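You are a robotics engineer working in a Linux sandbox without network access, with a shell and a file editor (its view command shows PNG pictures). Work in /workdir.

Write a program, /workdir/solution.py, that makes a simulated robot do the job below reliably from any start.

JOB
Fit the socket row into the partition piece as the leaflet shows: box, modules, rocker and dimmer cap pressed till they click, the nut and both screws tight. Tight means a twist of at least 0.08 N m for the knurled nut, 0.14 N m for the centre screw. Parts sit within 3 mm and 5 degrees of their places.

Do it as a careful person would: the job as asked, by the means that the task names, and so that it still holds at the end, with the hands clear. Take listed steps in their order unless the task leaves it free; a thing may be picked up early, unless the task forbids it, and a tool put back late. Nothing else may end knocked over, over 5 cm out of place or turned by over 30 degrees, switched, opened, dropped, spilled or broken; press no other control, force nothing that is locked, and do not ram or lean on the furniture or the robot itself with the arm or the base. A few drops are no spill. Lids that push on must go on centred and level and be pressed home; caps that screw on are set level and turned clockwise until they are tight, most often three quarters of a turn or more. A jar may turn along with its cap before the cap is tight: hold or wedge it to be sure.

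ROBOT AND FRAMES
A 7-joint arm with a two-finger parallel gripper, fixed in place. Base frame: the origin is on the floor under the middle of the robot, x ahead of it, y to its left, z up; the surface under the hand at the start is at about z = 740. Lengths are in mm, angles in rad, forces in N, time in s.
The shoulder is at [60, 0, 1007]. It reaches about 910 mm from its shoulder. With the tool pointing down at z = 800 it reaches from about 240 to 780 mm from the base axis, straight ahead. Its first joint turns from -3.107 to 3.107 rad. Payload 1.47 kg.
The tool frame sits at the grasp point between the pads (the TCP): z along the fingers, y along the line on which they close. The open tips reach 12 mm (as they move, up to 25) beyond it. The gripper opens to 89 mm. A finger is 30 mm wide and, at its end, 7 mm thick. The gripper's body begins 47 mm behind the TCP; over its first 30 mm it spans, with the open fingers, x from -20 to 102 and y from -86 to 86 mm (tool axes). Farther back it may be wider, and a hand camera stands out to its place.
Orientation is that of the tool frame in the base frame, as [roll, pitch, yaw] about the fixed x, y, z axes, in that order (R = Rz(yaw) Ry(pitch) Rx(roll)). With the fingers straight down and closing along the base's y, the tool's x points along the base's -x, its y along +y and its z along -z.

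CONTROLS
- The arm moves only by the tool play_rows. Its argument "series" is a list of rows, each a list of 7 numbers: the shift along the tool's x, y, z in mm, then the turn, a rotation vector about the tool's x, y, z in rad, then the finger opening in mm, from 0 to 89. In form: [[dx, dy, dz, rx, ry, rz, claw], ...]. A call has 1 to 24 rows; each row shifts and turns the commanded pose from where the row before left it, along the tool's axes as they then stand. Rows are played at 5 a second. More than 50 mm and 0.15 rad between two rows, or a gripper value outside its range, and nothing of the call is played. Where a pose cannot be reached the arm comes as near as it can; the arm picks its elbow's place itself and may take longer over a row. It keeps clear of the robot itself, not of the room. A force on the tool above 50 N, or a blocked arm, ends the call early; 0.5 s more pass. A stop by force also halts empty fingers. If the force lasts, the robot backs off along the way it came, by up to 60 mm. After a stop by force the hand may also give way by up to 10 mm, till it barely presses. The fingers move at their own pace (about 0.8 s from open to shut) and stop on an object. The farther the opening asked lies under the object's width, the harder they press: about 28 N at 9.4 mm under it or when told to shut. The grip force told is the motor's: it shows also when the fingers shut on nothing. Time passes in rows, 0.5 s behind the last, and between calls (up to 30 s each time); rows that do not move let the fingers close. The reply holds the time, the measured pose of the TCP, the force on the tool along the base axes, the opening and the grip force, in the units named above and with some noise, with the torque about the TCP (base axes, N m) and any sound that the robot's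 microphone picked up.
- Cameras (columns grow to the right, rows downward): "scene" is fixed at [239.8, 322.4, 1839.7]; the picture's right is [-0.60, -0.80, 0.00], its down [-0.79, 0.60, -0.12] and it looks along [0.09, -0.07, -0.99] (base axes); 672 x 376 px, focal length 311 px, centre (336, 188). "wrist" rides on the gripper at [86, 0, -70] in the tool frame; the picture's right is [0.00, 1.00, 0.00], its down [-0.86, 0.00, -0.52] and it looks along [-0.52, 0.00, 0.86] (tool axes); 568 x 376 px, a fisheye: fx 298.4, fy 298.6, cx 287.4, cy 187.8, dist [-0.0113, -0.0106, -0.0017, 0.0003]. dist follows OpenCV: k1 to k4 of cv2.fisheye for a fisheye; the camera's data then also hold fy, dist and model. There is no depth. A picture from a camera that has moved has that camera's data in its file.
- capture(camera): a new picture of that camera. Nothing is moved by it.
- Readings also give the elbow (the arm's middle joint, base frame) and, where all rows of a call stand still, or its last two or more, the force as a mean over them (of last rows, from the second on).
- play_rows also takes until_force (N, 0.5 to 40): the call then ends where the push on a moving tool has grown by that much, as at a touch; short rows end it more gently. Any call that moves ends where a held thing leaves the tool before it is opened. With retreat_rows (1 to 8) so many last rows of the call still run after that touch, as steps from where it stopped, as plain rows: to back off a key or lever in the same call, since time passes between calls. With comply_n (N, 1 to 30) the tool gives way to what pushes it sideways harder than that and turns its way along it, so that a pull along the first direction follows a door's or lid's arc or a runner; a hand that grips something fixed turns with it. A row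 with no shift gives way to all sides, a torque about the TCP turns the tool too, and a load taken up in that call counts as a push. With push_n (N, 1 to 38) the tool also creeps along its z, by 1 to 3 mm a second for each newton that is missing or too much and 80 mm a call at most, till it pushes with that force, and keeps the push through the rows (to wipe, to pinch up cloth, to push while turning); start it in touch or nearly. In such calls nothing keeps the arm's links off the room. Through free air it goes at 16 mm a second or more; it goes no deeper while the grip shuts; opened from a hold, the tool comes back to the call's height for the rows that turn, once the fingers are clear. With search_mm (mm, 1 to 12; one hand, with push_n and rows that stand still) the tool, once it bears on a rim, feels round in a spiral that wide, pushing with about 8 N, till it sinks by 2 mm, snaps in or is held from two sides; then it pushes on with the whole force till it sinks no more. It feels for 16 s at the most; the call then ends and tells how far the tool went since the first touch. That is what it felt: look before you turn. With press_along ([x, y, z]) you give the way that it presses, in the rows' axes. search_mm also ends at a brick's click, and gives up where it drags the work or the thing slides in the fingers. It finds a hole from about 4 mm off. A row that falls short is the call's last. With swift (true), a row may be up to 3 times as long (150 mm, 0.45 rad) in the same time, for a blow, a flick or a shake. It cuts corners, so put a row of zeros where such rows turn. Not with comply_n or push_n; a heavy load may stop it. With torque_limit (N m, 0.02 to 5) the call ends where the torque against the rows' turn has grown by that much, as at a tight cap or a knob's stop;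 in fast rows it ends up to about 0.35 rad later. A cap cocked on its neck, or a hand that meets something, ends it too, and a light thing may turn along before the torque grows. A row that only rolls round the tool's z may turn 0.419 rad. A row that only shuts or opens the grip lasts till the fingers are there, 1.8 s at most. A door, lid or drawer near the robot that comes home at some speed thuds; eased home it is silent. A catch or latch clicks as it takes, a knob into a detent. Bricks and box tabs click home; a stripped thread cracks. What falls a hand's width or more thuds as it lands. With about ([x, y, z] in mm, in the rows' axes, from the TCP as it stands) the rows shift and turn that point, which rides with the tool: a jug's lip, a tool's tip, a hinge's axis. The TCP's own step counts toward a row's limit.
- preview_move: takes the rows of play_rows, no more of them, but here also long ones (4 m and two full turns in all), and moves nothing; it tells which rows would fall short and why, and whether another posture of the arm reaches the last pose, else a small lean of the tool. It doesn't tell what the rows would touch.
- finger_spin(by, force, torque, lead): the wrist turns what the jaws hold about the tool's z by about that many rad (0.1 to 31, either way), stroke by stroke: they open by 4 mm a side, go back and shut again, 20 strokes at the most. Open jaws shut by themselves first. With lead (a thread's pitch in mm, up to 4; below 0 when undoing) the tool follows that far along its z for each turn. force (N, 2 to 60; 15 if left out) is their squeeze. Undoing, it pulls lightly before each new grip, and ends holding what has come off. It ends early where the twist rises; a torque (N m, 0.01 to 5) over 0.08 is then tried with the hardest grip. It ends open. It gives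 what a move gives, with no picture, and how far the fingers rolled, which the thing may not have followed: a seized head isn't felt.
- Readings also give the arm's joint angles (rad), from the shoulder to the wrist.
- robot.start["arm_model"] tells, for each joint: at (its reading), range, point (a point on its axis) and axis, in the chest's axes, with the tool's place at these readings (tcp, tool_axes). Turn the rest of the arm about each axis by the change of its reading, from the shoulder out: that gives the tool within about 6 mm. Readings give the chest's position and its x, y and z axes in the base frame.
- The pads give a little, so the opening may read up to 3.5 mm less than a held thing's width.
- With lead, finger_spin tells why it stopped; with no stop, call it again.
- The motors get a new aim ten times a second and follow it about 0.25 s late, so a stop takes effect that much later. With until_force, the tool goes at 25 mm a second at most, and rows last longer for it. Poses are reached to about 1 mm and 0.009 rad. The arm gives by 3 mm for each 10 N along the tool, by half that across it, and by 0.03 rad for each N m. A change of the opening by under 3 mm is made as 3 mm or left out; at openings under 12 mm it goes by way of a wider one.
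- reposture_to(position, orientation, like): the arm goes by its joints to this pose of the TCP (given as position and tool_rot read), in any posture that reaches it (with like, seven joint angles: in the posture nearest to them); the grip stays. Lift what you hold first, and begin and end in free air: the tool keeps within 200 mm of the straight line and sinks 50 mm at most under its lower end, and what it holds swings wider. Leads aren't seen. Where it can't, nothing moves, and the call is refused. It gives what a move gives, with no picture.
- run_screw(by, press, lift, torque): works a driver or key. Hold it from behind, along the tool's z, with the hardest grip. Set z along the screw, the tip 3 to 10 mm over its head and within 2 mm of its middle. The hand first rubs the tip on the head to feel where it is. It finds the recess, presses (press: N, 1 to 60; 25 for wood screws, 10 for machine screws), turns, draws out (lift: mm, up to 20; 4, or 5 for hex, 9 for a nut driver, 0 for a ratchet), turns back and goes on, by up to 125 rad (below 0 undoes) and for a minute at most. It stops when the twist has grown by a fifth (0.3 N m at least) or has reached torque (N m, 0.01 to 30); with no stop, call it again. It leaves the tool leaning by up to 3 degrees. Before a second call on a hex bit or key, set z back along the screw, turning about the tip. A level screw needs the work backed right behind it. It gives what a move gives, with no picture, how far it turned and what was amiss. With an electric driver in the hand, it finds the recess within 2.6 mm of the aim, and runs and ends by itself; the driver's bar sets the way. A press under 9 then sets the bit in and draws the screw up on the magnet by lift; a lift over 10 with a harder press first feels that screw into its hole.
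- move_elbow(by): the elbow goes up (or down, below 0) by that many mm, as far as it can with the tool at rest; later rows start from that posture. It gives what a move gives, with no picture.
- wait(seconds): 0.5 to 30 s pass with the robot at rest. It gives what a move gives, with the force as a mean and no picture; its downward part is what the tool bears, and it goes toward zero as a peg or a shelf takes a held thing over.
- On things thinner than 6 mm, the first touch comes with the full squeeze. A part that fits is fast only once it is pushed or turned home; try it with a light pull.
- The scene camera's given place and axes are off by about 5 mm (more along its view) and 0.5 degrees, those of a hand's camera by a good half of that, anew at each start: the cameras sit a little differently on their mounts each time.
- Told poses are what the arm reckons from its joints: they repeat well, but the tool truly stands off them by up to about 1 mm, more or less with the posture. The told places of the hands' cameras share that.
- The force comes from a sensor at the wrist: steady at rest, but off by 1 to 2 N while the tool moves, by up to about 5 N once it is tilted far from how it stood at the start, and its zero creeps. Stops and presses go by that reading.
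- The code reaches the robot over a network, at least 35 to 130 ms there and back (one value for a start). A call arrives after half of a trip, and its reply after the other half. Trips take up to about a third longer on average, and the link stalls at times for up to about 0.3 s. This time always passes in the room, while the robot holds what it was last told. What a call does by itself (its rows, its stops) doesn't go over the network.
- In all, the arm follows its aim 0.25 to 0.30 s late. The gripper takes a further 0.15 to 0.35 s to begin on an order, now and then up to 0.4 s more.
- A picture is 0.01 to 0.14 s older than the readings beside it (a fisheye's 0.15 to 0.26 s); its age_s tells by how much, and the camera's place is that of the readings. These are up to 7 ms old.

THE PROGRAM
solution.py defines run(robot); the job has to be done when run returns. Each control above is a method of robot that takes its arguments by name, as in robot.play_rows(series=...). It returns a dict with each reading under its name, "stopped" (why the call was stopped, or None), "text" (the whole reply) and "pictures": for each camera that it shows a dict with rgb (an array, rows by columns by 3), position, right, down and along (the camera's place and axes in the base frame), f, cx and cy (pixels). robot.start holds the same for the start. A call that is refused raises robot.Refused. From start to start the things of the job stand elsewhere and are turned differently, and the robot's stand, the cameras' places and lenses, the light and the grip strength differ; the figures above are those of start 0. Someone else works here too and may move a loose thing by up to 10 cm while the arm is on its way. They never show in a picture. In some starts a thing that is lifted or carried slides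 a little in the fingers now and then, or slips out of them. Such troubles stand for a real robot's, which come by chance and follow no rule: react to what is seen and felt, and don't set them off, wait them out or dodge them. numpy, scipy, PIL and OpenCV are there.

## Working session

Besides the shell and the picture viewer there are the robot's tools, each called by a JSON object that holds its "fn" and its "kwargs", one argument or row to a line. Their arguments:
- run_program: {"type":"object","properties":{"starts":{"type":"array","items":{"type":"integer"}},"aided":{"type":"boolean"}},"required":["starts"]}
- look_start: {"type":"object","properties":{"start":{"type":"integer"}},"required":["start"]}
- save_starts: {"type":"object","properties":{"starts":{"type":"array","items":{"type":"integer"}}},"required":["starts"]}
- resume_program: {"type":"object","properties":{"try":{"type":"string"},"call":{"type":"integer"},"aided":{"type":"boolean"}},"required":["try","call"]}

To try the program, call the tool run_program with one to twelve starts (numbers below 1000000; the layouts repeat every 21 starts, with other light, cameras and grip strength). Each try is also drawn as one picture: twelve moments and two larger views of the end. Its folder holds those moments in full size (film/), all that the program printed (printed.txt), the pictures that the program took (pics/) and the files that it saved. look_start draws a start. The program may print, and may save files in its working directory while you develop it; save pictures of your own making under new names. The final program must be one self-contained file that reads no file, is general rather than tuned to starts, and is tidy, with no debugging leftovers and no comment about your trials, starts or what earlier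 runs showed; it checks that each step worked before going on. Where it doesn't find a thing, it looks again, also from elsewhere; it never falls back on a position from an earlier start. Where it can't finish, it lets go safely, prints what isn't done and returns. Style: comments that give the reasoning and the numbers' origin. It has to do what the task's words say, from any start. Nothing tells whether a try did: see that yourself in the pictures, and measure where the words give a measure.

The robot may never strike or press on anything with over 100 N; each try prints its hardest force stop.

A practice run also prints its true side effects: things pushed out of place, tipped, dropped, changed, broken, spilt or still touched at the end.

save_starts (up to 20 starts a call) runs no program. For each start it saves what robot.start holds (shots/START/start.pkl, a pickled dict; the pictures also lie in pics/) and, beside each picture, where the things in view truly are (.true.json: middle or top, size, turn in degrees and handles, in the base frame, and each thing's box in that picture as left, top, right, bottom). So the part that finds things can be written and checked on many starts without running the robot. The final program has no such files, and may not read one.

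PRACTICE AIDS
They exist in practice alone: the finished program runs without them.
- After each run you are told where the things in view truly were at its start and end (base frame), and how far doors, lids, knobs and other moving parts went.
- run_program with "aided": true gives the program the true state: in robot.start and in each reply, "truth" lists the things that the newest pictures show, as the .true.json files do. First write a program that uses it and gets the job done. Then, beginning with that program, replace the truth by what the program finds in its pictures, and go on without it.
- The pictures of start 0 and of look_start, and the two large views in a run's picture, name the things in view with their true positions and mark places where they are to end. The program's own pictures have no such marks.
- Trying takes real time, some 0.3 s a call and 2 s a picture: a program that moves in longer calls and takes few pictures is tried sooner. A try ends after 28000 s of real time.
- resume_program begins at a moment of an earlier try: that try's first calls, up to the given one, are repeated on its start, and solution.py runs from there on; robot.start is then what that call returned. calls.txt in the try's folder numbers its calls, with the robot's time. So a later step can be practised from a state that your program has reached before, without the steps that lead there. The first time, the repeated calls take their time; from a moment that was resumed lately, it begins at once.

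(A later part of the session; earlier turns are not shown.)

```bash
cd /workdir && cat src/g_take.py
```

```text
# ---------------------------------------------------------------- taking and putting

class Hand(Planner):

    def __init__(self, robot):
        super().__init__(robot)
        self.gripped = 0.                    # the opening when the held part was taken

    def take(self, name):
        """Pick a part up. Gives whether it can be fitted from this grip."""
        arm = self.arm
        if self.held:
            self.set_down()
        for _ in range(12):
            self.account_for(name)
            plan = self.plan_grip(name)
            if plan is None:
                self.rake(name)
                continue
            grip, tool, opening, fits = plan
            say('grip', name, 'heading', grip.heading / DEG, 'lean', lean_of(tool) / DEG, 'opening', opening, fits)
            hover = raised(self.at[name] @ tool, HOVER)
            arm.grip(89)
            self.travel(hover)
            if not self.check_round(name, self.snap()):
                continue
            T, way = self.at[name] @ tool, self.way_out(name, grip, tool)
            if not way or norm(T[:2, 3] - hover[:2, 3]) > 4 or norm(turn_of(inv(T) @ hover)) > 0.06 + 0.1 * (name in SCREWS):
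                continue
            arm.grip(opening)
            # Fingers that are to end on the bench feel for it, which also tells the part's height.
            feel = grip.low == 0
            arm.line(raised(T, HOVER - 15)) or arm.line(raised(T, 4 * feel), step=6, until_force=6)
            if feel and arm.pose[2, 3] < T[2, 3] + 5.5:
                arm.line(raised(T, -1.8), step=2, still=1)
                T = raised(T, np.clip(arm.pose[2, 3] - T[2, 3], -2, 2))
            if arm.pose[2, 3] < T[2, 3] + 1.5:
                arm.grip(0)
                # The pads give, so the opening reads up to 3.5 mm less than the width.
                if max(0.5, grip.width - 4.5) < arm.width < grip.span + 2.5:
                    # The pads centre and square the part; along them it stays as it lay.
                    off = inv(arm.pose) @ T
                    self.held, self.in_hand = name, pose(off[:3, 3] * (1, 0, 1), turn_of(off) * (0, 1, 0)) @ inv(tool)
                    self.gripped = arm.width
                    del self.at[name]
                    if len(way) > 2 and arm.play(way, until_force=12):
                        raise Trouble(f"the {name} is caught")
                    arm.lift(max(35, hover[2, 3] - arm.aim[2, 3]), step=25)
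                    if norm(turn_of(inv(arm.aim) @ T)) > 0.2:
                        arm.line(pose(arm.aim[:3, 3], turn_of(T)))
                    return fits and self.still_held(self.snap())
                say('bad width', arm.width)
                arm.grip(opening)
            arm.line(hover)
        raise Trouble(f"the {name} could not be picked up")

    def rake(self, name):
        arm, (T, push) = self.arm, self.plan_rake(name)
        say('rake', name, push, lean_of(T) / DEG)
        back = pose((0, 0, -110))
        self.travel(T @ back)
        arm.grip(0)
        landed = arm.line(T @ pose((0, 0, -20)), step=5, until_force=4) or arm.line(T, step=2, until_force=3)
        if arm.aim[2, 3] - T[2, 3] < shape_of(name).height + 2:
            arm.lift(-2 * bool(landed))
            arm.shift(push, step=3, until_force=10)
            self.at[name] = pose((arm.aim - T)[:3, 3] * (1, 1, 0)) @ self.at[name]
        arm.line(arm.aim @ back, step=15)
        self.lose(name)

    def still_held(self, view):
        """Measure how the part sits in the fingers."""
        if self.empty():
            raise Trouble(f"the {self.held} slipped out of the fingers")
        if self.held in SCREWS:
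            return True
        shape, guess, pads = shape_of(self.held), view.tool @ self.in_hand, view.tool @ pose((0, 0, 18))
        fit = Fit(shape, guess, [view], GRIPPED, 4., about=pads)
        for slid in (2, 6, 10, 14):
            if not fit.good(0.8):
                other = Fit(shape, raised(guess, -slid), [view], SLID, 6., about=pads)
                fit = other if other.share > fit.share + 0.08 else fit
        if fit.good(0.5):
            self.in_hand = inv(view.tool) @ fit.pose
            say('in hand', self.in_hand[:3, 3], turn_of(self.in_hand @ DOWN) / DEG)
        return fit.good(0.5)

    def empty(self):
        """A screw that was gripped askew may turn in the fingers and get thinner."""
        return self.arm.slipped or self.arm.width < (3 if self.held in SCREWS else max(0.5, self.gripped - 12))

    def recover(self):
        """After a trouble: get clear, and get the hand free without dropping anything."""
        arm = self.arm
        if self.held and self.empty():
            self.last[self.held], self.held = arm.pose @ self.in_hand, None
        arm.slipped = False
        arm.resync()
        arm.lift(np.clip(self.level + 200 - arm.pose[2, 3], 0, 80), step=15)
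        if self.held == "driver":
            self.put_driver_back()
        elif self.held:
            self.set_down()

    def let_go(self, margin=5.):
        self.at[self.held], self.held = self.arm.pose @ self.in_hand, None
        self.arm.grip(max(self.arm.width + 3 + 2 * margin, 16))

    def set_down(self):
        name, T = self.held, self.free_spot()
        self.travel(raised(T, HOVER))
        if self.empty():
            raise Trouble(f"the {name} slipped out of the fingers")
        self.arm.line(raised(T, 12), until_force=8)
        self.arm.line(raised(T, -4), step=2, until_force=3)
        self.let_go()
        self.at[name] = flat(*self.at[name][:2, 3], self.level, yaw_of(self.at[name]))
        self.arm.lift(HOVER)

    def put_driver_back(self):
        arm, home = self.arm, self.at["tool block"]
        self.travel(raised(home @ inv(self.in_hand), HOVER))
        self.still_held(self.snap())
        T = home @ inv(self.in_hand)
        for aside in [(0, 0)] + [(3 * np.cos(a), 3 * np.sin(a)) for a in np.arange(6) * np.pi / 3]:
            aim = pose((*aside, 0)) @ T
            arm.line(raised(aim, 72), until_force=4)
            arm.line(raised(aim, -3), step=4, until_force=4)
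            say('driver down', arm.pose[2, 3] - T[2, 3])
            if arm.pose[2, 3] - T[2, 3] < 6:
                self.let_go(8)
                self.at["driver"] = home
                arm.lift(HOVER)
                return
        raise Trouble("the driver does not go into its block")

    def fetch(self, name):
        """Get a part into the hand the way it is fitted, by way of a free spot if need be."""
        for _ in range(3):
            if self.take(name):
                return
            self.set_down()
        raise Trouble(f"the {name} cannot be gripped the way it is fitted")
```

```bash
cd /workdir && cat src/b_shapes.py src/c_vision.py
```

```text
# ---------------------------------------------------------------- shapes
# Sizes were measured in close pictures. A part's frame has its origin under its middle and
# its x along the row. An edge sample is: point, tangent, and the depth of the face under the
# edge, given below 0 where the edge is rounded and shows only as an outline.

def stroke(a, b, count, drop=0.):
    a, b = np.array(a, float), np.array(b, float)
    share = 0.06 + 0.88 * (np.arange(count)[:, None] + 0.5) / count
    return np.c_[a + (b - a) * share, np.tile((b - a) / norm(b - a), (count, 1)), np.full(count, drop)]


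def rectangle(length, width, z, x=0., y=0., drop=0., pitch=3.):
    corners = [(x + i * length / 2, y + j * width / 2, z) for i, j in ((-1, -1), (1, -1), (1, 1), (-1, 1))]
    return np.vstack([stroke(corners[i], corners[(i + 1) % 4], max(2, int((length, width)[i % 2] / pitch)), drop)
                      for i in range(4)])


def circle(diameter, z, x=0., y=0., drop=0.):
    a = np.linspace(0, 2 * np.pi, max(10, int(diameter * 1.3)), endpoint=False)
    return np.c_[x + diameter / 2 * np.cos(a), y + diameter / 2 * np.sin(a), 0 * a + z,
                 -np.sin(a), np.cos(a), 0 * a, 0 * a + drop]


def hole(edges):
    """Outlines run with the material on their left, so a hole's runs the other way round."""
    return edges * (1, 1, 1, -1, -1, -1, 1)


def apply_edges(T, edges):
    return np.c_[apply(T, edges[:, :3]), edges[:, 3:6] @ T[:3, :3].T, edges[:, 6]]


def block(length, width, low, high, x=0., y=0.):
    """A solid is the matrix that takes the cube from -1 to 1 to it, so poses move it."""
    return pose((x, y, (low + high) / 2)) @ np.diag([length / 2, width / 2, (high - low) / 2, 1])


def beam(a, b, half):
    """A solid round the line from a to b."""
    solid = pose((a + b) / 2, Rotation.align_vectors([b - a], [UP])[0].as_rotvec())
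    return solid @ np.diag([half, half, norm(b - a) / 2 + half / 2, 1])


def clearance(A, B, enough=40.):
    """The least gap between two sets of solids, by separating axes; below 0 they overlap."""
    apart = A[:, None, :3, 3] - B[None, :, :3, 3]
    size = [np.linalg.norm(S[:, :3, :3], axis=(1, 2)) for S in (A, B)]
    i, j = np.nonzero(np.linalg.norm(apart, axis=2) < size[0][:, None] + size[1] + enough)
    if not len(i):
        return enough
    a, b = A[i, :3, :3].swapaxes(1, 2), B[j, :3, :3].swapaxes(1, 2)
    axes = np.concatenate([a, b, np.cross(a[:, :, None], b[:, None]).reshape(-1, 9, 3)], 1)
    lengths = np.linalg.norm(axes, axis=2)
    gaps = np.abs((axes * apart[i, j, None]).sum(2)) - np.abs(axes @ np.concatenate([a, b], 1).swapaxes(1, 2)).sum(2)
    return min(enough, np.where(lengths > 1e-3, gaps / (lengths + 1e-9), -1e3).max(1).min())


def lowest(solids):
    return (solids[:, 2, 3] - np.abs(solids[:, 2, :3]).sum(1)).min()


def hidden(eye, points, solids, grow=0.):
    """Which points have a solid between them and the eye."""
    if not len(solids):
        return np.zeros(len(points), bool)
    half = np.linalg.norm(solids[:, :3, :3], axis=1)[:, None]
    axes = solids[:, :3, :3] / half
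    start = (eye - solids[:, None, :3, 3]) @ axes
    ray = (points - eye) @ axes + 1e-9
    a, b = (-half - grow - start) / ray, (half + grow - start) / ray
    enter, leave = np.minimum(a, b).max(2), np.maximum(a, b).min(2)
    return ((enter < leave) & (leave > 0) & (enter < 1)).any(0)


def spots(xs, ys, z):
    return np.array([(x, y, z) for x in xs for y in ys], float)


class Shape:
    """tone is the colour at the points of face, as tone() gives it. marks are dark points that
    tell a square part from itself turned by a quarter. slack is how many pixels an edge may be
    off: more on a bevel, which shows now one border, now the other."""

    def __init__(self, edges, solids, tone, face, marks=None, slack=0.8, turn=(0, 180)):
        self.edges, self.solids, self.tone, self.face = np.vstack(edges), np.array(solids), np.array(tone), face
        self.marks, self.slack, self.turn = marks, slack, turn
        self.height = (self.solids[:, 2, 3] + np.abs(self.solids[:, 2, :3]).sum(1)).max()


PITCH = 71.                                  # from one place of the row to the next
PLACES = (np.arange(4) - 1.5) * PITCH
BOARD = 62.5                                 # the partition's top over the bench
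SLOT = (282., 68.2)                          # its opening
PLATE, BLOCK_TOP, BLOCK = 28., 38., 46.      # a module's plate, and the block that stands on it
BUSH = 10.                                   # the threaded bush on the dimmer module
RIM = 45.                                    # the box's rim over its bottom
FRAME_TOP, LEDGE = 12., 7.                   # the frame's face, and the ledge that bears the covers
COVER, COVER_FLOOR = 55., 9.                 # a cover's side, and the floor that bears its screw
LEANING = pose(turn=(57 * DEG, 0, 0))        # the leaflet's slope
BIT, DRIVER = 6., 225.6                      # the driver's tip and top over the bench when it is in its block
HEAD, SHANK, SCREW = 9., 10.5, 15.           # a screw: width of the head, length under it and in all
# A screw's frame is that of one lying on head and tip, with the head over the origin and the
# tip toward -x. This is where its tip then is, with z up its axis.
SCREW_TIP = pose((0, 0, 4.8), (0, 76.5 * DEG, 0)) @ pose((0, 0, -12.5))
WHITE, RED = (-0.12, 0.27, 0.39), (0.87, 0.2, -0.7)


def module(tone, *edges, extra=()):
    return Shape([rectangle(70, 70, PLATE), rectangle(BLOCK, BLOCK, PLATE), rectangle(42, 42, BLOCK_TOP, drop=-10),
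                  rectangle(5, 5, PLATE, y=30), rectangle(5, 5, PLATE, y=-30), *edges],
                 [block(70, 70, PLATE - 1.5, PLATE), block(BLOCK, BLOCK, 0, PLATE + 6), block(42, 42, PLATE, BLOCK_TOP), *extra],
                 tone, spots((-15, 15), (-15, 15), BLOCK_TOP), spots((-1, 1), (-31, -29, 29, 31), PLATE))


def corners(z, out=19):
    return spots((-out, out), (-out, out), z)


SHAPES = {
    "partition": Shape(
        [rectangle(340, 150, BOARD, drop=12, pitch=6), hole(rectangle(*SLOT, BOARD, drop=12, pitch=6))]
        + [circle(7.3, BOARD, x, y) for x in (-150, 0, 150) for y in (-60, 60)],
        [block(340, 41, BOARD - 12.5, BOARD, y=s * 54.6) for s in (-1, 1)]
        + [block(29, 150, BOARD - 12.5, BOARD, x=s * 155.5) for s in (-1, 1)]
        + [block(340, 34, 0, BOARD - 12.5, y=s * 57) for s in (-1, 1)],
        (-0.34, 0.19, 0.24), spots((-100, -50, 50, 100), (-55, 55), BOARD)),
    # The leaflet leans back from its front edge, which is its origin; the slab stands for its prop too.
    "leaflet": Shape(
        [apply_edges(LEANING, stroke(a, b, count)) for a, b, count in
         (((-210, 0, 0), (210, 0, 0), 30), ((210, 0, 0), (210, 30, 0), 15), ((-210, 30, 0), (-210, 0, 0), 15))],
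        [LEANING @ block(420, 316, -60, 0, y=158), block(420, 90, 0, 160, y=150)],
        (-0.08, 0.2, 0), apply(LEANING, spots(range(-190, 191, 20), (8, 30, 60), 0)), slack=1.5, turn=(-35, 35)),
    # The driver as it stands in its block: the cross on its top and the black pads on two sides.
    "driver": Shape(
        [rectangle(12, 2.7, DRIVER, pitch=1.5), rectangle(2.7, 12, DRIVER, pitch=1.5)]
        + [apply_edges(pose((0, s * 21.5, 163.7), (np.pi / 2, 0, 0)), rectangle(25.9, 64, 0, pitch=2)) for s in (-1, 1)],
        [block(42, 42, 120, DRIVER), block(26, 26, 92, 120), block(6, 6, BIT, 92)], RED, corners(DRIVER, 11)),
    # The block is as brown as the bench, so it is told by the driver that stands in it.
    "tool block": Shape(
        [rectangle(70, 105, 70), rectangle(12, 2.7, DRIVER, pitch=1), rectangle(2.7, 12, DRIVER, pitch=1)],
        [block(70, 105, 0, 70)], RED, corners(DRIVER, 11), slack=1.5),
    "box": Shape(
        [rectangle(286.6, 73.2, RIM, pitch=4), rectangle(276.4, 62.8, RIM, pitch=4)]
        + [circle(20, 3, x) for x in PLACES],
        [block(286, 5, 0, RIM, y=s * 34) for s in (-1, 1)] + [block(5, 73, 0, RIM, x=s * 140.7) for s in (-1, 1)]
        + [block(280, 66, 0, 2)] + [block(2, 64, 0, RIM - 3, x=x) for x in (-PITCH, 0, PITCH)]
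        + [block(7, 7, 0, RIM + 1, x, s * 30) for x in PLACES for s in (-1, 1)],
        (0.77, -0.5, -0.87), spots(np.r_[PLACES - 18, PLACES + 18], (-12, 12), 3)),
    "frame": Shape(
        [rectangle(292.4, 79.4, FRAME_TOP, drop=-12, pitch=4)] + [rectangle(47, 47, LEDGE, x, pitch=4) for x in PLACES]
        + [hole(rectangle(56, 56, FRAME_TOP, x, drop=5, pitch=4)) for x in PLACES],
        [block(294, 12.5, 0, FRAME_TOP, y=s * 34.25) for s in (-1, 1)]
        + [block(15, 81, 0, FRAME_TOP, x=x) for x in (-PITCH, 0, PITCH)]
        + [block(12.5, 81, 0, FRAME_TOP, x=s * 140.75) for s in (-1, 1)]
        + [block(280, 5, 0, LEDGE, y=s * 26) for s in (-1, 1)] + [block(24, 56, 0, LEDGE, x=x) for x in (-PITCH, 0, PITCH)]
        + [block(5, 56, 0, LEDGE, x=s * 132.5) for s in (-1, 1)],
        WHITE, spots((-PITCH, 0, PITCH), (-20, 0, 20), FRAME_TOP)),
    "dimmer module": module((-0.8, -0.3, -0.1), extra=[block(BUSH, BUSH, BLOCK_TOP, 48), block(6, 6, 48, 60)]),
    "data module": module((-0.6, 0.9, -0.55), rectangle(5, 5, BLOCK_TOP), rectangle(12, 12, BLOCK_TOP, 14),
                          rectangle(12, 12, BLOCK_TOP, -14)),
    "power module": module((-0.11, 0.27, -0.8), rectangle(5, 5, BLOCK_TOP), circle(6, BLOCK_TOP, 9.5),
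                           circle(6, BLOCK_TOP, -9.5)),
    "switch module": module((-0.13, 0.28, -0.08), rectangle(14, 24, BLOCK_TOP)),
    "socket cover": Shape(
        [rectangle(COVER, COVER, 15, drop=15), hole(circle(38.1, 15, drop=6)), circle(5.3, COVER_FLOOR),
         circle(5, COVER_FLOOR, 9.5), circle(5, COVER_FLOOR, -9.5)],
        [block(COVER, COVER, 0, COVER_FLOOR)] + [block(COVER, 8, 0, 15, y=s * 23.5) for s in (-1, 1)]
        + [block(8, COVER, 0, 15, x=s * 23.5) for s in (-1, 1)],
        RED, corners(15, 21), spots((-10, -9, 9, 10), (-0.5, 0.5), COVER_FLOOR)),
    "data cover": Shape(
        [rectangle(16.8, 53.8, 14, s * 18.3, drop=5) for s in (-1, 1)]
        + [rectangle(12, 12, 14, s * 18, pitch=2) for s in (-1, 1)] + [circle(5.3, COVER_FLOOR)],
        [block(COVER, COVER, 0, COVER_FLOOR)] + [block(17.5, COVER, 0, 14, s * 18.75) for s in (-1, 1)],
        (-0.24, 0.43, 0.13), corners(14), spots((-20, -16, 16, 20), (-2, 2), 14)),
    "dimmer cover": Shape([rectangle(COVER, COVER, 9, drop=9), circle(10.6, 9)], [block(COVER, COVER, 0, 9)],
                          WHITE, corners(9), turn=(0, 90)),
    "rocker": Shape([rectangle(54, 54, 13.2, drop=13)], [block(54, 54, 0, 13.2)], (-0.13, 0.29, 0.1), corners(13.2),
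                    spots((-21, -16, -11, 11, 16, 21), np.arange(-2, 2.1, 0.5), 13.2), slack=2.),
    # The cap is black but for the disc on its top; of its outline only the foot is sharp.
    "cap": Shape([circle(25.8, 22), circle(35.7, 20.5, drop=-20), circle(36.4, 0)],
                 [flat(0, 0, 0, a * DEG) @ block(35, 9.4, 0, 20.5) for a in range(0, 180, 30)] + [block(18, 18, 0, 22)],
                 (-0.03, 0.1, -0.7), circle(31, 22)[:, :3], slack=1.2, turn=(0, 0)),
    "nut": Shape([circle(21, 9, drop=9), circle(12, 9)], [block(21, 21, 0, 9)], (0.05, -0.3, -0.1), circle(16.5, 9)[:, :3], turn=(0, 0)),
    # A hand screwdriver and a wooden strip with two holes are only in the way.
    "hand driver": Shape([rectangle(62, 32, 22, x=-57), rectangle(90, 5.4, 15, x=50, pitch=5)],
                         [block(106, 34, 0, 22, x=-53), block(100, 6, 0, 15, x=50)],
                         (-0.08, 0.23, -0.7), spots((-75, -60, -45), (-4, 4), 28), slack=2.5, turn=(0, 360)),
    "strip": Shape([rectangle(22, 90, 14), circle(5.4, 14, y=22.5), circle(5.4, 14, y=-22.5)], [block(22, 90, 0, 14)],
                   (0.07, -0.13, 0.05), spots((-4, 4), (-34, 0, 34), 14), slack=1.5),
    "screw": Shape([circle(HEAD, 0)], [SCREW_TIP @ block(4.5, 4.5, 0, SHANK), SCREW_TIP @ block(HEAD, HEAD, SHANK, SCREW)],
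                   None, None),
}


def fingers(opening):
    """The fingers in the tool's frame. Their outline was felt against an edge: 7 mm thick at
    the tip, 14 up to 40 mm from it, then widening to the knuckle."""
    end = tip(opening)
    steps = (7, 0, 10), (14, 10, 40), (19, 40, 46), (26, 46, 52), (34, 52, 56), (43, 56, 75)
    return np.array([block(30, thick, end - far, end - near, y=side * (opening + thick) / 2)
                     for side in (-1, 1) for thick, near, far in steps])


def hand_body(opening):
    """As the scene camera shows them: the fingers' links, the tapering body, the wrist's last
    link, the camera and its stalk, and a small box on the back."""
    return np.array([block(30, opening + 90, -85, -47), block(46, 98, -75, -47), block(58, 98, -105, -75),
                     block(76, 98, -150, -105), block(90, 100, -250, -150), block(36, 26, -102, -62, x=89),
                     block(44, 10, -128, -90, x=56), block(26, 38, -120, -78, x=-43)])


def hand(opening):
    return np.concatenate([fingers(opening), hand_body(opening)])


# ---------------------------------------------------------------- pictures

class View:
    """A picture and its camera. mount is the error of the told camera pose, in its own axes."""

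    def __init__(self, picture, tool=None, opening=0., on_tool=None):
        self.data, self.tool, self.opening = picture, tool, opening
        self.rgb = cv2.GaussianBlur(picture["rgb"].astype(np.float32), (0, 0), 0.6)
        axes = np.array([picture["right"], picture["down"], picture["along"]]).T
        self.told = self.camera = pose(picture["position"], Rotation.from_matrix(axes).as_rotvec())
        if on_tool is not None:
            self.told = self.camera = tool @ on_tool
        self.fingers = [] if tool is None else tool @ fingers(opening)

    def mounted(self, mount):
        self.camera = self.told @ mount
        return self

    @property
    def eye(self):
        return self.camera[:3, 3]

    def project(self, points):
        data = self.data
        x, y, z = np.moveaxis((points - self.eye) @ self.camera[:3, :3], -1, 0)
        if "dist" in data:
            radius = np.hypot(x, y) + 1e-9
            angle = np.arctan2(radius, z)
            scale = angle * np.polyval([*data["dist"][::-1], 1], angle ** 2) / radius
        else:
            scale = 1 / np.maximum(z, 1e-3)
        return np.stack([data["f"] * scale * x + data["cx"], data.get("fy", data["f"]) * scale * y + data["cy"]], -1)

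    def ground(self, pixels, height):
        """The points at that height which these pixels show."""
        data = self.data
        xy = (np.asarray(pixels, float) - (data["cx"], data["cy"])) / (data["f"], data.get("fy", data["f"]))
        radius = np.linalg.norm(xy, axis=-1, keepdims=True) + 1e-9
        angle = radius if "dist" in data else np.arctan(radius)
        for _ in range(5 * ("dist" in data)):
            angle = radius / np.polyval([*data["dist"][::-1], 1], angle ** 2)
        ray = np.concatenate([xy / radius * np.sin(angle), np.cos(angle)], -1) @ self.camera[:3, :3].T
        return self.eye + ray * (height - self.eye[2]) / np.minimum(ray[..., 2:], -1e-3)

    def inside(self, pixels):
        """Within the picture, and within the fisheye's round field, which ends at 315 px."""
        height, width = self.rgb.shape[:2]
        u, v = pixels[..., 0], pixels[..., 1]
        good = (u > 4) & (u < width - 5) & (v > 4) & (v < height - 5)
        if "dist" in self.data:
            good &= (np.hypot(u - self.data["cx"], v - self.data["cy"]) < 305) & (v < height - 16)
        return good

    def sample(self, pixels, image=None):
        pixels = pixels.astype(np.float32)
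        return cv2.remap(self.rgb if image is None else image, pixels[..., 0], pixels[..., 1], cv2.INTER_CUBIC).clip(0)

    def clear(self, solids):
        """A mask of the pixels that show neither the fingers nor these solids."""
        mask = self.inside(np.moveaxis(np.indices(self.rgb.shape[:2])[::-1], 0, -1)).astype(np.float32)
        for solid in (*self.fingers, *solids):
            # A fisheye bends long edges, so long solids are drawn piece by piece.
            counts = np.ceil(np.linalg.norm(solid[:3, :3], axis=0) / 25).astype(int)
            lattice = np.stack(np.meshgrid(*(np.linspace(-1, 1, n + 1) for n in counts), indexing="ij"), -1)
            pixels = np.clip(self.project(apply(solid, lattice)), -2000, 2000).astype(np.int32)
            for i, j, k in np.ndindex(*counts):
                cv2.fillConvexPoly(mask, cv2.convexHull(pixels[i:i + 2, j:j + 2, k:k + 2].reshape(-1, 2)), 0)
        return cv2.erode(mask, np.ones((3, 3)))

    def meter(self, partition):
        """Take the bench's colour, which is most of what lies round the partition."""
        points = apply(partition, np.mgrid[-380:400:10, -200:200:10, 0:1].reshape(3, -1).T)
        colours = self.sample(self.project(points)[None])[0, self.sees(points, partition @ SHAPES["partition"].solids)]
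        self.wood = np.median(colours, 0) if len(colours) else np.ones(3)
        for _ in range(3 * (len(colours) > 20)):
            off = np.linalg.norm(tone(colours, self.wood) * (1, 1, 0.3), axis=1)
            self.wood = np.median(colours[off <= np.median(off)], 0)
        return self

    def sees(self, points, blockers=()):
        return (self.inside(self.project(points)) & ~hidden(self.eye, points, self.fingers, 1.5)
                & ~hidden(self.eye, points, blockers, 0.5))

    def edges(self, shape, T, reach, blockers):
        """Look for the shape's edges within reach pixels of where pose T puts them. Gives the
        samples that should show, the edge's pixel and normal at each, and which were found."""
        points = apply(T, shape.edges[:, :3])
        pixels = self.project(points)
        along = self.project(points + shape.edges[:, 3:6] @ T[:3, :3].T) - pixels
        along /= np.linalg.norm(along, axis=1)[:, None] + 1e-9
        normal = along[:, ::-1] * [-1, 1]
        shown = self.sees(points, blockers) & ~hidden(self.eye, points, T @ shape.solids, -0.4)
        # A side face seen almost edge-on puts a second edge right next to the one sought.
        drop = shape.edges[:, 6]
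        side = ((self.project(points - np.abs(drop[:, None]) * T[:3, 2]) - pixels) * normal).sum(1)
        shown &= np.where(drop < 0, side < -2, (side < 0.4) | (side > 3.5))
        if not shown.any():
            return shown, pixels[shown], normal[shown], shown[shown]
        pixels, along, normal = pixels[shown], along[shown], normal[shown]
        offsets = np.arange(-reach - 0.75, reach + 0.76, 0.25)
        line = pixels[:, None] + offsets[:, None] * normal[:, None]
        profile = sum(self.sample(line + k * along[:, None]) for k in (-1, 0, 1)) / 3
        slope = np.linalg.norm(profile[:, 4:] - profile[:, :-4], axis=2)
        before, here, after, offsets = slope[:, :-2], slope[:, 1:-1], slope[:, 2:], offsets[3:-3]
        # Of the peaks the nearest fairly strong one is taken, so strength counts by its root.
        merit = ((here >= before) & (here > after)) * np.sqrt(here) * np.exp(-0.5 * (offsets / reach) ** 2)
        best = np.arange(len(pixels)), merit.argmax(1)
        a, b, c = before[best], here[best], after[best]
        offset = offsets[best[1]] + 0.125 * np.clip((a - c) / np.minimum(a - 2 * b + c, -1e-6), -1, 1)
        return shown, pixels + offset[:, None] * normal, normal, (merit[best] > 0) & (b > 4)


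def settle(residuals, x, spread, pixel):
    """Robust least squares: residuals in pixels, x drawn toward 0 as far as spread says."""
    for _ in range(4):
        r = residuals(x)
        J = np.stack([(residuals(x + step) - r) / 1e-3 for step in np.diag(spread * 1e-3)], 1)
        # Neighbouring samples share their errors, so four of them count as one.
        weight = 0.25 / (pixel ** 2 + r ** 2)
        x = x - spread * np.linalg.solve(J.T @ (J * weight[:, None]) + np.eye(len(x)), J.T @ (weight * r) + x / spread)
    return x


# How far a pose may be from its guess: x, y, z in mm and turns about them in rad.
LYING = np.array([15, 15, 0.7, 0.002, 0.002, 0.3])
LOOSE = np.array([4, 4, 4, 0.08, 0.08, 0.08])
# Between the pads, in the tool's frame: as it was gripped, and after it has slid.
GRIPPED = np.array([1.5, 1.5, 0.4, 0.003, 0.005, 0.008])
SLID = np.array([2, 1, 3, 0.005, 0.05, 0.008])
MOUNT = np.array([2.5, 2.5, 5, 0.005, 0.005, 0.005])


class Fit:
    """The pose that lays a shape's edges on those of the pictures. With mount (the guess and
    its spread) the camera's mount is fitted along with it. share is the part of the edges that
    should show and were found within a pixel."""

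    def __init__(self, shape, guess, views, spread=LYING, reach=6., blockers=(), mount=None, about=None):
        about = guess @ pose((0, 0, shape.height)) if about is None else about

        def place(x):
            if mount:
                self.mount = mount[0] @ pose(x[6:9], x[9:])
                for view in views:
                    view.mounted(self.mount)
            return about @ pose(x[:3], x[3:6]) @ inv(about) @ guess

        def residuals(x):
            points = apply(place(x), shape.edges[:, :3])
            return np.concatenate([((view.project(points[shown][found]) - pixels[found]) * normal[found]).sum(1)
                                   for view, (shown, pixels, normal, found) in zip(views, seen)])

        spread = np.r_[spread, mount[1] if mount else []]
        if shape.turn == (0, 0) and spread[5] > 0.1:
            spread[5] = 1e-4        # a round part shows no turn
        x = np.zeros(len(spread))
        for reach in (reach, max(2., reach * 0.7), max(2., reach * 0.45), 2., 1.5):
            seen = [view.edges(shape, place(x), reach, blockers) for view in views]
            x = settle(residuals, x, spread, reach / 5)
        r = np.abs(residuals(x))
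        self.pose, self.count = place(x), sum(shown.sum() for shown, *_ in seen)
        self.share = (r < shape.slack).sum() / max(self.count, 1)
        self.miss = np.median(r) if len(r) else 9.
        trace_fit(self, shape, views, seen)

    def good(self, share=0.6):
        return self.count >= 20 and self.share >= share
```

```bash
cd /workdir && cat src/d_screw.py src/d_survey.py
```

```text
def brassness(rgb):
    """Brass gives back far less blue than the wood does, in light and shade alike."""
    return np.log((rgb[..., 0] + rgb[..., 1] + 12) / (2 * rgb[..., 2] + 12))


class ScrewFit:
    """A screw is too small and shiny for edges, so its outline is laid over its colour."""

    PARTS = [apply(SCREW_TIP, np.vstack([circle(width, z)[:, :3] for width, z in rings]))
             for rings in (((3.2, 0), (4.5, 0.8), (4.5, SHANK)), ((HEAD, SHANK), (HEAD, 14), (6.3, SCREW)))]

    def __init__(self, guess, view):
        self.view, self.pose, self.share = view, guess, 0.
        middle = apply(guess, (-4, 0, 3))
        if not view.sees(middle[None])[0]:
            return
        self.scale = view.data["f"] / norm(middle - view.eye)
        self.half = int(14 * self.scale) + 3
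        self.centre = np.round(view.project(middle))
        window = brassness(cv2.getRectSubPix(view.rgb, (2 * self.half + 1,) * 2, tuple(self.centre)))
        window = np.maximum(window - np.median(window), 0)
        self.contrast = np.sort(window.ravel())[-int(35 * self.scale ** 2):].mean()
        self.seen = np.clip(window / (0.6 * self.contrast + 1e-3), 0, 1)
        # The search starts on the colour's centre of mass, in every heading.
        weight = self.seen ** 3 + 1e-9
        pixel = np.array([(weight * index).sum() for index in np.indices(weight.shape)[::-1]]) / weight.sum()
        middle = view.ground(self.centre + pixel - self.half, middle[2])

        def place(x):
            return flat(middle[0] + x[0], middle[1] + x[1], guess[2, 3], x[2] / 8) @ pose((3, 0, 0))

        def mismatch(x):
            return -self.overlap(place(x))

        starts = [np.array([0, 0, 8 * yaw * DEG]) for yaw in range(0, 360, 15)]
        start = min(starts, key=mismatch)
        found = [minimize(mismatch, x, method="Nelder-Mead",
                          options=dict(initial_simplex=np.vstack([x, x + np.eye(3)]), xatol=0.03, fatol=1e-3))
                 for x in (start, start + (0, 0, 8 * np.pi))]
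        best = min(found, key=lambda result: result.fun)
        self.pose, self.share = place(best.x), -best.fun
        say('   screw fit', self.pose[:3, 3], yaw_of(self.pose) / DEG, [round(-r.fun, 3) for r in found], self.contrast)

    def overlap(self, T):
        size = 2 * self.half + 1
        canvas = np.zeros((4 * size, 4 * size), np.uint8)
        for part in self.PARTS:
            corners = (self.view.project(apply(T, part)) - self.centre + self.half + 0.375) * 64
            cv2.fillConvexPoly(canvas, cv2.convexHull(corners.astype(np.int32)), 255, shift=4)
        drawn = cv2.GaussianBlur(cv2.resize(canvas, (size, size), interpolation=cv2.INTER_AREA) / 255, (0, 0), 0.8)
        return 2 * (drawn * self.seen).sum() / ((drawn ** 2).sum() + (self.seen ** 2).sum() + 1e-6)

    def good(self):
        return self.share > 0.75 and self.contrast > 0.2


# ---------------------------------------------------------------- finding things

def tone(rgb, wood):
    """A colour against the bench's: log of red / green, of blue / green, and of green. That
    takes out the camera's colour cast and exposure."""
    red, green, blue = np.moveaxis(np.log((rgb + 10) / (wood + 10)), -1, 0)
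    return np.stack([red - green, blue - green, green], -1)


class Survey:
    """Pictures from above, laid over each other on a grid round a level pose. An edge falls on
    the same cell in all of them only when the grid is set at its height."""

    def __init__(self, views, frame, half, cell=1.5):
        self.views, self.frame, self.cell = views, frame, cell
        x, y = (np.arange(-size, size, cell) for size in half)
        self.corner, self.grid = np.array([x[0], y[0]]), np.stack([*np.meshgrid(x, y), np.zeros((len(y), len(x)))], -1)
        self.cover(())

    def cover(self, solids):
        """Leave out of the pictures what is known already."""
        self.clear, self.spectra = [view.clear(solids) for view in self.views], {}

    def place(self, row, column, yaw=0.):
        return self.frame @ flat(*(self.corner + self.cell * np.array([column, row])), 0, yaw)

    def layers(self, height):
        """Each picture on the grid, with a weight that falls off with distance and slant."""
        points = apply(self.frame, self.grid + height * UP)
        for view, clear in zip(self.views, self.clear):
            pixels = view.project(points)
            steep = (view.eye[2] - points[..., 2]) / np.linalg.norm(points - view.eye, axis=-1)
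            yield view, view.sample(pixels), (view.sample(pixels, clear) > 0.9) * np.maximum(steep - 0.5, 0) ** 2

    def spectrum(self, height):
        """Edges as complex numbers with twice their angle, so that dark-light and light-dark
        count alike. They saturate from a step of 5 grey levels a cell, above the wood's grain."""
        if height not in self.spectra:
            total, weights = 0, 0.01
            for _, image, weight in self.layers(height):
                slope = cv2.Sobel(image, -1, 1, 0, scale=1 / 8) + 1j * cv2.Sobel(image, -1, 0, 1, scale=1 / 8)
                edge = (slope ** 2).mean(2)
                total, weights = total + weight * edge / (np.abs(edge) + 25), weights + weight
            self.spectra[height] = fft2((total / weights).astype(np.complex64))
        return self.spectra[height]

    def matches(self, shape, rest=np.eye(4), count=8):
        """The poses where the most of a shape's edges are met, as it rests so on the grid."""
        edges = apply_edges(rest, shape.edges)
        edges = edges[~hidden(np.array([0, 0, 5e3]), edges[:, :3], rest @ shape.solids, -0.4)]
        # Each height costs a layer, so a slanting shape is sampled at its six fullest ones.
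        heights = np.round(edges[:, 2] / 3) * 3
        levels, counts = np.unique(heights, return_counts=True)
        taken = np.isin(heights, levels[np.argsort(-counts, kind="stable")[:6]])
        edges, heights = edges[taken], heights[taken]
        radius = np.linalg.norm(edges[:, :2], axis=1).max()
        size = self.grid.shape[:2]
        best, best_yaw = np.full(size, -1.), np.zeros(size)
        for yaw in np.arange(shape.turn[0] * DEG, shape.turn[1] * DEG + 1e-3, 2 * self.cell / radius):
            turned = apply_edges(flat(0, 0, 0, yaw), edges)
            columns, rows = np.round(turned[:, :2] / self.cell).astype(int).T
            across = -np.exp(2j * np.arctan2(turned[:, 4], turned[:, 3])) / len(edges)
            met = 0
            for height in np.unique(heights):
                pattern, here = np.zeros(size, np.complex64), heights == height
                np.add.at(pattern, (rows[here] % size[0], columns[here] % size[1]), across[here])
                met = met + self.spectrum(height) * fft2(pattern).conj()
            score = ifft2(met).real
            best, best_yaw = np.maximum(best, score), np.where(score > best, yaw, best_yaw)
        for _ in range(count):
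            row, column = np.unravel_index(best.argmax(), size)
            yield best[row, column], self.place(row, column, best_yaw[row, column]) @ rest
            cv2.circle(best, (int(column), int(row)), int(12 / self.cell), -1, -1)

    def tone_at(self, points):
        """The colour at some points; the median over the pictures sets glare aside."""
        tones = []
        for view, clear in zip(self.views, self.clear):
            pixels = view.project(points)[None]
            shown = view.sample(pixels, clear)[0] > 0.9
            if shown.mean() > 0.6 and norm((points.mean(0) - view.eye)[:2]) < 1.1 * (view.eye[2] - points[0, 2]):
                tones.append(np.median(tone(view.sample(pixels)[0, shown], view.wood), 0))
        return np.median(tones, 0) if tones else np.full(3, 9.)

    def find(self, name, blockers=(), least=0.1):
        """Where a thing lies, or None. Edges propose places and the colour picks among them;
        glare and shade change the brightness most, and strong colours more than pale ones."""
        shape, found = SHAPES[name], []
        for score, T in self.matches(shape):
            off = norm((self.tone_at(apply(T, shape.face)) - shape.tone) * (1, 1, 0.25)) / (0.3 + norm(shape.tone[:2]))
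            found.append((score - off, score, off, T))
        merit, score, off, T = max(found, key=lambda candidate: candidate[0])
        near = sorted(self.views, key=lambda view: norm((view.eye - T[:3, 3]) * (1, 1, 0.5)))[:4]
        fit = Fit(shape, T, near, LYING, 4 * shape.slack + 1, blockers)
        say('find', name, 'merit %.2f score %.2f off %.2f' % (merit, score, off), 'share %.2f' % fit.share, fit.count, 'next %.2f' % sorted(c[0] for c in found)[-2], self.tone_at(apply(T, shape.face)))
        return squared(shape, fit.pose, near, blockers) if merit > least and fit.good(0.45) else None

    def brass_spots(self, height=3):
        """Places of brassy spots as small as a screw, the plainest first."""
        total, weights = 0, 1e-4
        for view, image, weight in self.layers(height):
            total, weights = total + weight * (brassness(image) - brassness(view.wood)), weights + weight
        spot = cv2.GaussianBlur((total / weights).astype(np.float32), (0, 0), 2 / self.cell)
        spot -= cv2.morphologyEx(spot, cv2.MORPH_OPEN, np.ones((int(16 / self.cell),) * 2))
        while spot.max() > 0.15:
            row, column = np.unravel_index(spot.argmax(), spot.shape)
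            say('brass spot', spot.max(), self.corner + self.cell * np.array([column, row]))
            yield self.place(row, column)
            cv2.circle(spot, (int(column), int(row)), int(12 / self.cell), 0, -1)


def squared(shape, T, views, blockers):
    """Of a pose and the same turned by a quarter, the one with the darker marks."""
    if shape.marks is None:
        return T
    poses, darker = (T, T @ flat(0, 0, 0, np.pi / 2)), 0
    for view in views:
        points = [apply(P, shape.marks) for P in poses]
        shown = [view.sees(p, blockers) & ~hidden(view.eye, p, T @ shape.solids, -0.4) for p in points]
        if min(s.mean() for s in shown) > 0.4:
            a, b = (np.log(view.sample(view.project(p[s])[None])[0].mean(1) + 10) for p, s in zip(points, shown))
            # A thin line is met by only a few of the points.
            darker += (np.percentile(b, 12) - np.percentile(a, 12)) / norm(view.eye - T[:3, 3]) ** 2
    say('   squared', darker * 1e5)
    return poses[int(darker < 0)]
```

```bash
cd /workdir && cat src/e_bench.py
```

```text
# ---------------------------------------------------------------- the bench

SCREWS = ("first screw", "second screw")
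PARTS = ("box", "frame", "dimmer module", "data module", "power module", "switch module",
         "socket cover", "data cover", "dimmer cover", "rocker", "cap", "nut")
# A camera that looks straight down, the top of its picture toward a level pose's +x.
LOOKING_DOWN = flat(0, 0, 0, -np.pi / 2) @ DOWN


def kind_of(name):
    return "screw" if name in SCREWS else name


def shape_of(name):
    return SHAPES[kind_of(name)]


class Bench:
    """Knows where the things are, and moves and looks without hitting them."""

    def __init__(self, robot):
        self.robot, self.arm = robot, Arm(robot)
        self.chain = self.arm.chain
        self.mount = np.eye(4)
        self.camera = inv(self.arm.pose) @ View(robot.start["pictures"]["wrist"]).told
        self.level = 740.                    # the task's figure, until the partition is touched
        self.at = {}                         # name: pose, of all that is known and not in the hand
        self.last = {}                       # where things were last that have to be looked for
        self.fitted = set()
        self.held, self.in_hand = None, None

    def solids(self, *but):
        found = [T @ shape_of(name).solids for name, T in self.at.items() if name not in but]
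        return np.concatenate(found) if found else np.zeros((0, 4, 4))

    def carried(self, T):
        return T @ self.in_hand @ shape_of(self.held).solids if self.held else np.zeros((0, 4, 4))

    def links(self, q):
        """The forearm and the wrist, which are about 100 mm thick."""
        _, points, _ = self.chain.forward(q)
        return np.array([beam(points[3], points[4], 50), beam(points[4], points[6], 45)])

    def room(self, q, solids):
        """How far the arm, the hand and its load are from everything at these joints."""
        T = self.chain.forward(q)[0]
        moving = np.concatenate([T @ hand(self.arm.width), self.carried(T), self.links(q)])
        return min(clearance(moving, solids), lowest(moving) - self.level)

    def aloft(self, q):
        """Joints for the tool pulled in and up, over everything, with the same bearing and roll."""
        bearing = self.chain.polar(self.chain.forward(q)[0])[1]
        x, y = self.chain.shoulder[:2] + 400 * np.array([np.cos(bearing), np.sin(bearing)])
        high = self.chain.solve(flat(x, y, self.level + 380 + 130 * (self.held == "driver"), bearing) @ DOWN)
        return np.r_[high[:6], q[6]]

    def travel(self, T):
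        """Go to a pose in free air, by way of higher ones if the direct way is too tight."""
        start, goal, solids = self.arm.joints, self.chain.solve(T), self.solids()
        if goal is None:
            raise Trouble("a pose is out of reach")
        ends = min(self.room(start, solids), self.room(goal, solids))

        def room(way):
            return min(self.room(a + (b - a) * share, solids) for a, b in zip(way, way[1:])
                       for share in np.linspace(0, 1, 3 + int(np.abs(b - a).max() / 0.1)))

        for way in ([start, goal], [start, self.aloft(goal), goal], [start, self.aloft(start), goal],
                    [start, self.aloft(start), self.aloft(goal), goal]):
            if room(way) >= min(25, 0.8 * ends):
                break
        try:
            for q in way[1:-1]:
                self.arm.swing(self.chain.forward(q)[0], q)
            self.arm.swing(T, goal)
        except Refusal:
            # From an odd posture the joints may find no way; rows bring the tool upright first.
            self.arm.lift(40)
            self.arm.line(self.chain.forward(self.aloft(self.arm.joints))[0], step=25)
            self.arm.swing(self.chain.forward(self.aloft(goal))[0], self.aloft(goal))
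            self.arm.swing(T, goal)

    def snap(self):
        """A wrist picture. It may be 0.26 s old and the arm 0.3 s late, so stand first. The
        camera is placed from the tool, against which its own told place wanders by a mm."""
        self.arm.play([], still=1)
        reply = self.robot.capture(camera="wrist")
        view = View(reply["pictures"]["wrist"], self.arm.pose, self.arm.width, self.camera).mounted(self.mount)
        keep(view, self.held, reply.get("truth"))
        return view

    def look(self, point, height, heading=0.):
        """A picture of a point from that far above, or None. Where the arm cannot bring the
        camera straight over it, the camera leans."""
        frame, solids = flat(*point[:2], self.level, self.chain.polar(pose(point))[1] + heading), self.solids()
        for lean in np.array([0, 10, -10, 20, -20, 30, -30, 40, -40]) * DEG:
            T = frame @ pose((-height * np.tan(lean), 0, height), (0, -lean, 0)) @ LOOKING_DOWN @ inv(self.camera)
            q = self.chain.solve(T)
            if q is not None and self.room(q, solids) > 20:
                with suppress(Trouble):
                    self.travel(T)
                    view = self.snap()
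                    return view.meter(self.at["partition"]) if "partition" in self.at else view
        return None

    def look_over(self, frame, xs, ys, height):
        """Pictures of a grid of points, taken to and fro."""
        points = [(x, y, 0) for row, y in enumerate(ys) for x in xs[::(-1) ** row]]
        views = [self.look(point, height) for point in apply(frame, points)]
        return [view for view in views if view]

    def blockers(self, view, *but):
        return np.concatenate([self.solids(*but), self.carried(view.tool)])

    def refit(self, name, view, spread=LYING, reach=8.):
        """Correct a thing's place from a picture. False if it is not where it was."""
        shape, blockers = shape_of(name), self.blockers(view, name)
        fit = ScrewFit(self.at[name], view) if name in SCREWS else Fit(shape, self.at[name], [view], spread, reach, blockers)
        if fit.good():
            self.at[name] = squared(shape, fit.pose, [view], blockers)
        return fit.good()

    def calibrate(self):
        """The told camera pose is off by some mm. Pictures of the partition from four rolls of
        the wrist show by how much, but for the height, which a light touch gives."""
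        arm, views, centre = self.arm, [], self.at["partition"]
        bearing = self.chain.polar(centre)[1]
        for roll in (-130, -45, 45, 130):
            self.travel(flat(*centre[:2, 3], self.level + 195, bearing + roll * DEG) @ DOWN)
            views.append(self.snap().meter(centre))
        spread = np.array([15, 15, 5, 0.003, 0.003, 0.1])
        fit = Fit(SHAPES["partition"], centre, views, spread, 14., mount=(np.eye(4), MOUNT))
        over = flat(*fit.pose[:2, 3], self.level + BOARD + tip(20), yaw_of(fit.pose)) @ flat(0, -55, 0, np.pi / 2) @ DOWN
        self.travel(raised(over, 60))
        arm.grip(20)
        arm.line(raised(over, 12), until_force=3)
        if not arm.line(raised(over, -12), step=1.5, until_force=3):
            raise Trouble("the partition was not felt where it was seen")
        self.level = arm.pose[2, 3] - tip(20) - BOARD
        arm.lift(60)
        arm.grip(89)
        spread[2] = 0.05
        fit = Fit(SHAPES["partition"], flat(*fit.pose[:2, 3], self.level, yaw_of(fit.pose)), views, spread, 6.,
                  mount=(fit.mount, MOUNT))
        if not fit.good(0.7):
            raise Trouble("the partition does not fit its pictures")
        self.mount, self.at["partition"] = fit.mount, flat(*fit.pose[:2, 3], self.level, yaw_of(fit.pose))
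        say("mount", self.mount[:3, 3], turn_of(self.mount) / DEG, self.level, fit.share, turn_of(fit.pose) / DEG)
        return views

    def find_partition(self):
        """From 560 mm up the fisheye takes in all that the arm can reach in one direction."""
        self.arm.lift(max(0, self.level + 380 - self.arm.pose[2, 3]))
        for bearing in np.array([0, 40, -40, 80, -80]) * DEG:
            frame = flat(*self.chain.shoulder[:2], self.level, bearing) @ pose((480, 0, 0))
            view = self.look(frame[:3, 3], 560)
            if view:
                survey = Survey([view], frame, (400, 620), 3.)
                view.meter(next(survey.matches(SHAPES["partition"]))[1])
                T = survey.find("partition", least=0.4)
                if T is not None:
                    # Its x runs to the right as the leaflet is read, from the robot's side.
                    away = (T[:3, 3] - self.chain.shoulder) @ T[:3, 1] > 0
                    self.at["partition"] = flat(*T[:2, 3], self.level, yaw_of(T) + np.pi * (not away))
                    return
        raise Trouble("the partition is not found")

    def spot(self, name, survey, least=0.1):
        """Search a survey for a thing, with all that is known left out of it. Gives whether it is there."""
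        self.at.pop(name, None)
        survey.cover(self.solids())
        if name not in SCREWS:
            T = survey.find(name, self.solids(), least)
            if T is not None:
                self.at[name] = T
            return T is not None
        # From afar a screw is a speck. A close look shows whether it is one, and how it lies.
        near = (T for T in survey.brass_spots() if self.chain.polar(T)[0] < 860)
        for T, _ in zip(near, range(4)):
            for heading in (0, 50 * DEG, -50 * DEG):
                view = self.look(T[:3, 3], 215, heading)
                if view and view.sees(raised(T, 3)[None, :3, 3], self.solids())[0]:
                    fit = ScrewFit(T, view)
                    if fit.good():
                        self.at[name] = fit.pose
                        return True
                    break
        return False

    def survey_bench(self, shift=0., height=400.):
        """Twelve pictures cover the bench as far as the arm reaches; from 400 mm up the fingers
        stay over the leaflet and the driver."""
        return self.look_over(self.at["partition"] @ pose((shift, shift, 0)), (-380, -140, 100, 320), (-150, 20, 190), height)

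    def whole(self, views):
        return Survey(views, self.at["partition"] @ pose((-20, 50, 0)), (500, 330))

    def explore(self):
        """Find the tall things first, so that the camera can then be calibrated lower down."""
        self.find_partition()
        views = []
        for shift, height in ((0, 400), (-50, 440), (50, 440)):
            views += self.survey_bench(shift, height)
            behind = Survey(views, self.at["partition"] @ pose((0, 230, 0)), (450, 150))
            if self.spot("leaflet", behind) and self.spot("tool block", self.whole(views)):
                break
        else:
            raise Trouble("the leaflet or the driver is not found")
        self.at["driver"] = self.at["tool block"]
        views += self.calibrate()
        survey = self.whole([view.mounted(self.mount) for view in views])
        rough = self.at.pop("driver")
        self.spot("tool block", survey)
        self.at["driver"] = self.at.setdefault("tool block", rough)
        for name in PARTS:
            self.spot(name, survey)
        for name in ("hand driver", "strip"):
            self.spot(name, survey, 0.3)
        for name in SCREWS:
            self.spot(name, survey)
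        for name in (*PARTS, *SCREWS):
            if name not in self.at:
                # It may be hidden by another part, and is looked for again when its turn comes.
                with suppress(Trouble):
                    self.find_again(name)
        for name, T in self.at.items(): R = inv(self.at['partition']) @ T; say('at', name, R[:3, 3], round(yaw_of(R) / DEG))

    def lose(self, name):
        self.last[name] = self.at.pop(name)

    def account_for(self, name):
        """Find what has been lost sight of, so that nothing unknown lies in the way."""
        for other in set(self.last) - {name}:
            with suppress(Trouble):
                self.find_again(other)
        if name not in self.at:
            self.find_again(name)

    def check_round(self, name, view):
        """Correct a thing's place from a picture, and see whether the parts round it still lie
        as they did; someone may have moved one. Gives whether all is as known."""
        for other in set(PARTS) & set(self.at) - self.fitted - {name}:
            T, shape = self.at[other], shape_of(other)
            blockers = self.solids(other)
            if norm((T - self.at[name])[:2, 3]) < 200 and view.sees(apply(T, shape.edges[:, :3]), blockers).mean() > 0.8:
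                fit = Fit(shape, T, [view], LYING, 4., blockers)
                if fit.count >= 20 and not fit.good(0.3):
                    say('moved?', other, fit.share)
                    self.lose(other)
        if not self.refit(name, view):
            self.lose(name)
        return not self.last

    def find_again(self, name):
        """Look round where a thing was last, then over the whole bench, from new places each time."""
        self.arm.grip(89)
        if name in self.last:
            frame = flat(*self.last.pop(name)[:2, 3], self.level, yaw_of(self.at["partition"]))
            if self.spot(name, Survey(self.look_over(frame, (-70, 70), (-70, 70), 330), frame, (220, 220)), 0.2):
                return
        for shift, height in ((30, 400), (-40, 330)):
            if self.spot(name, self.whole(self.survey_bench(shift, height))):
                return
        raise Trouble(f"the {name} is not found")
```

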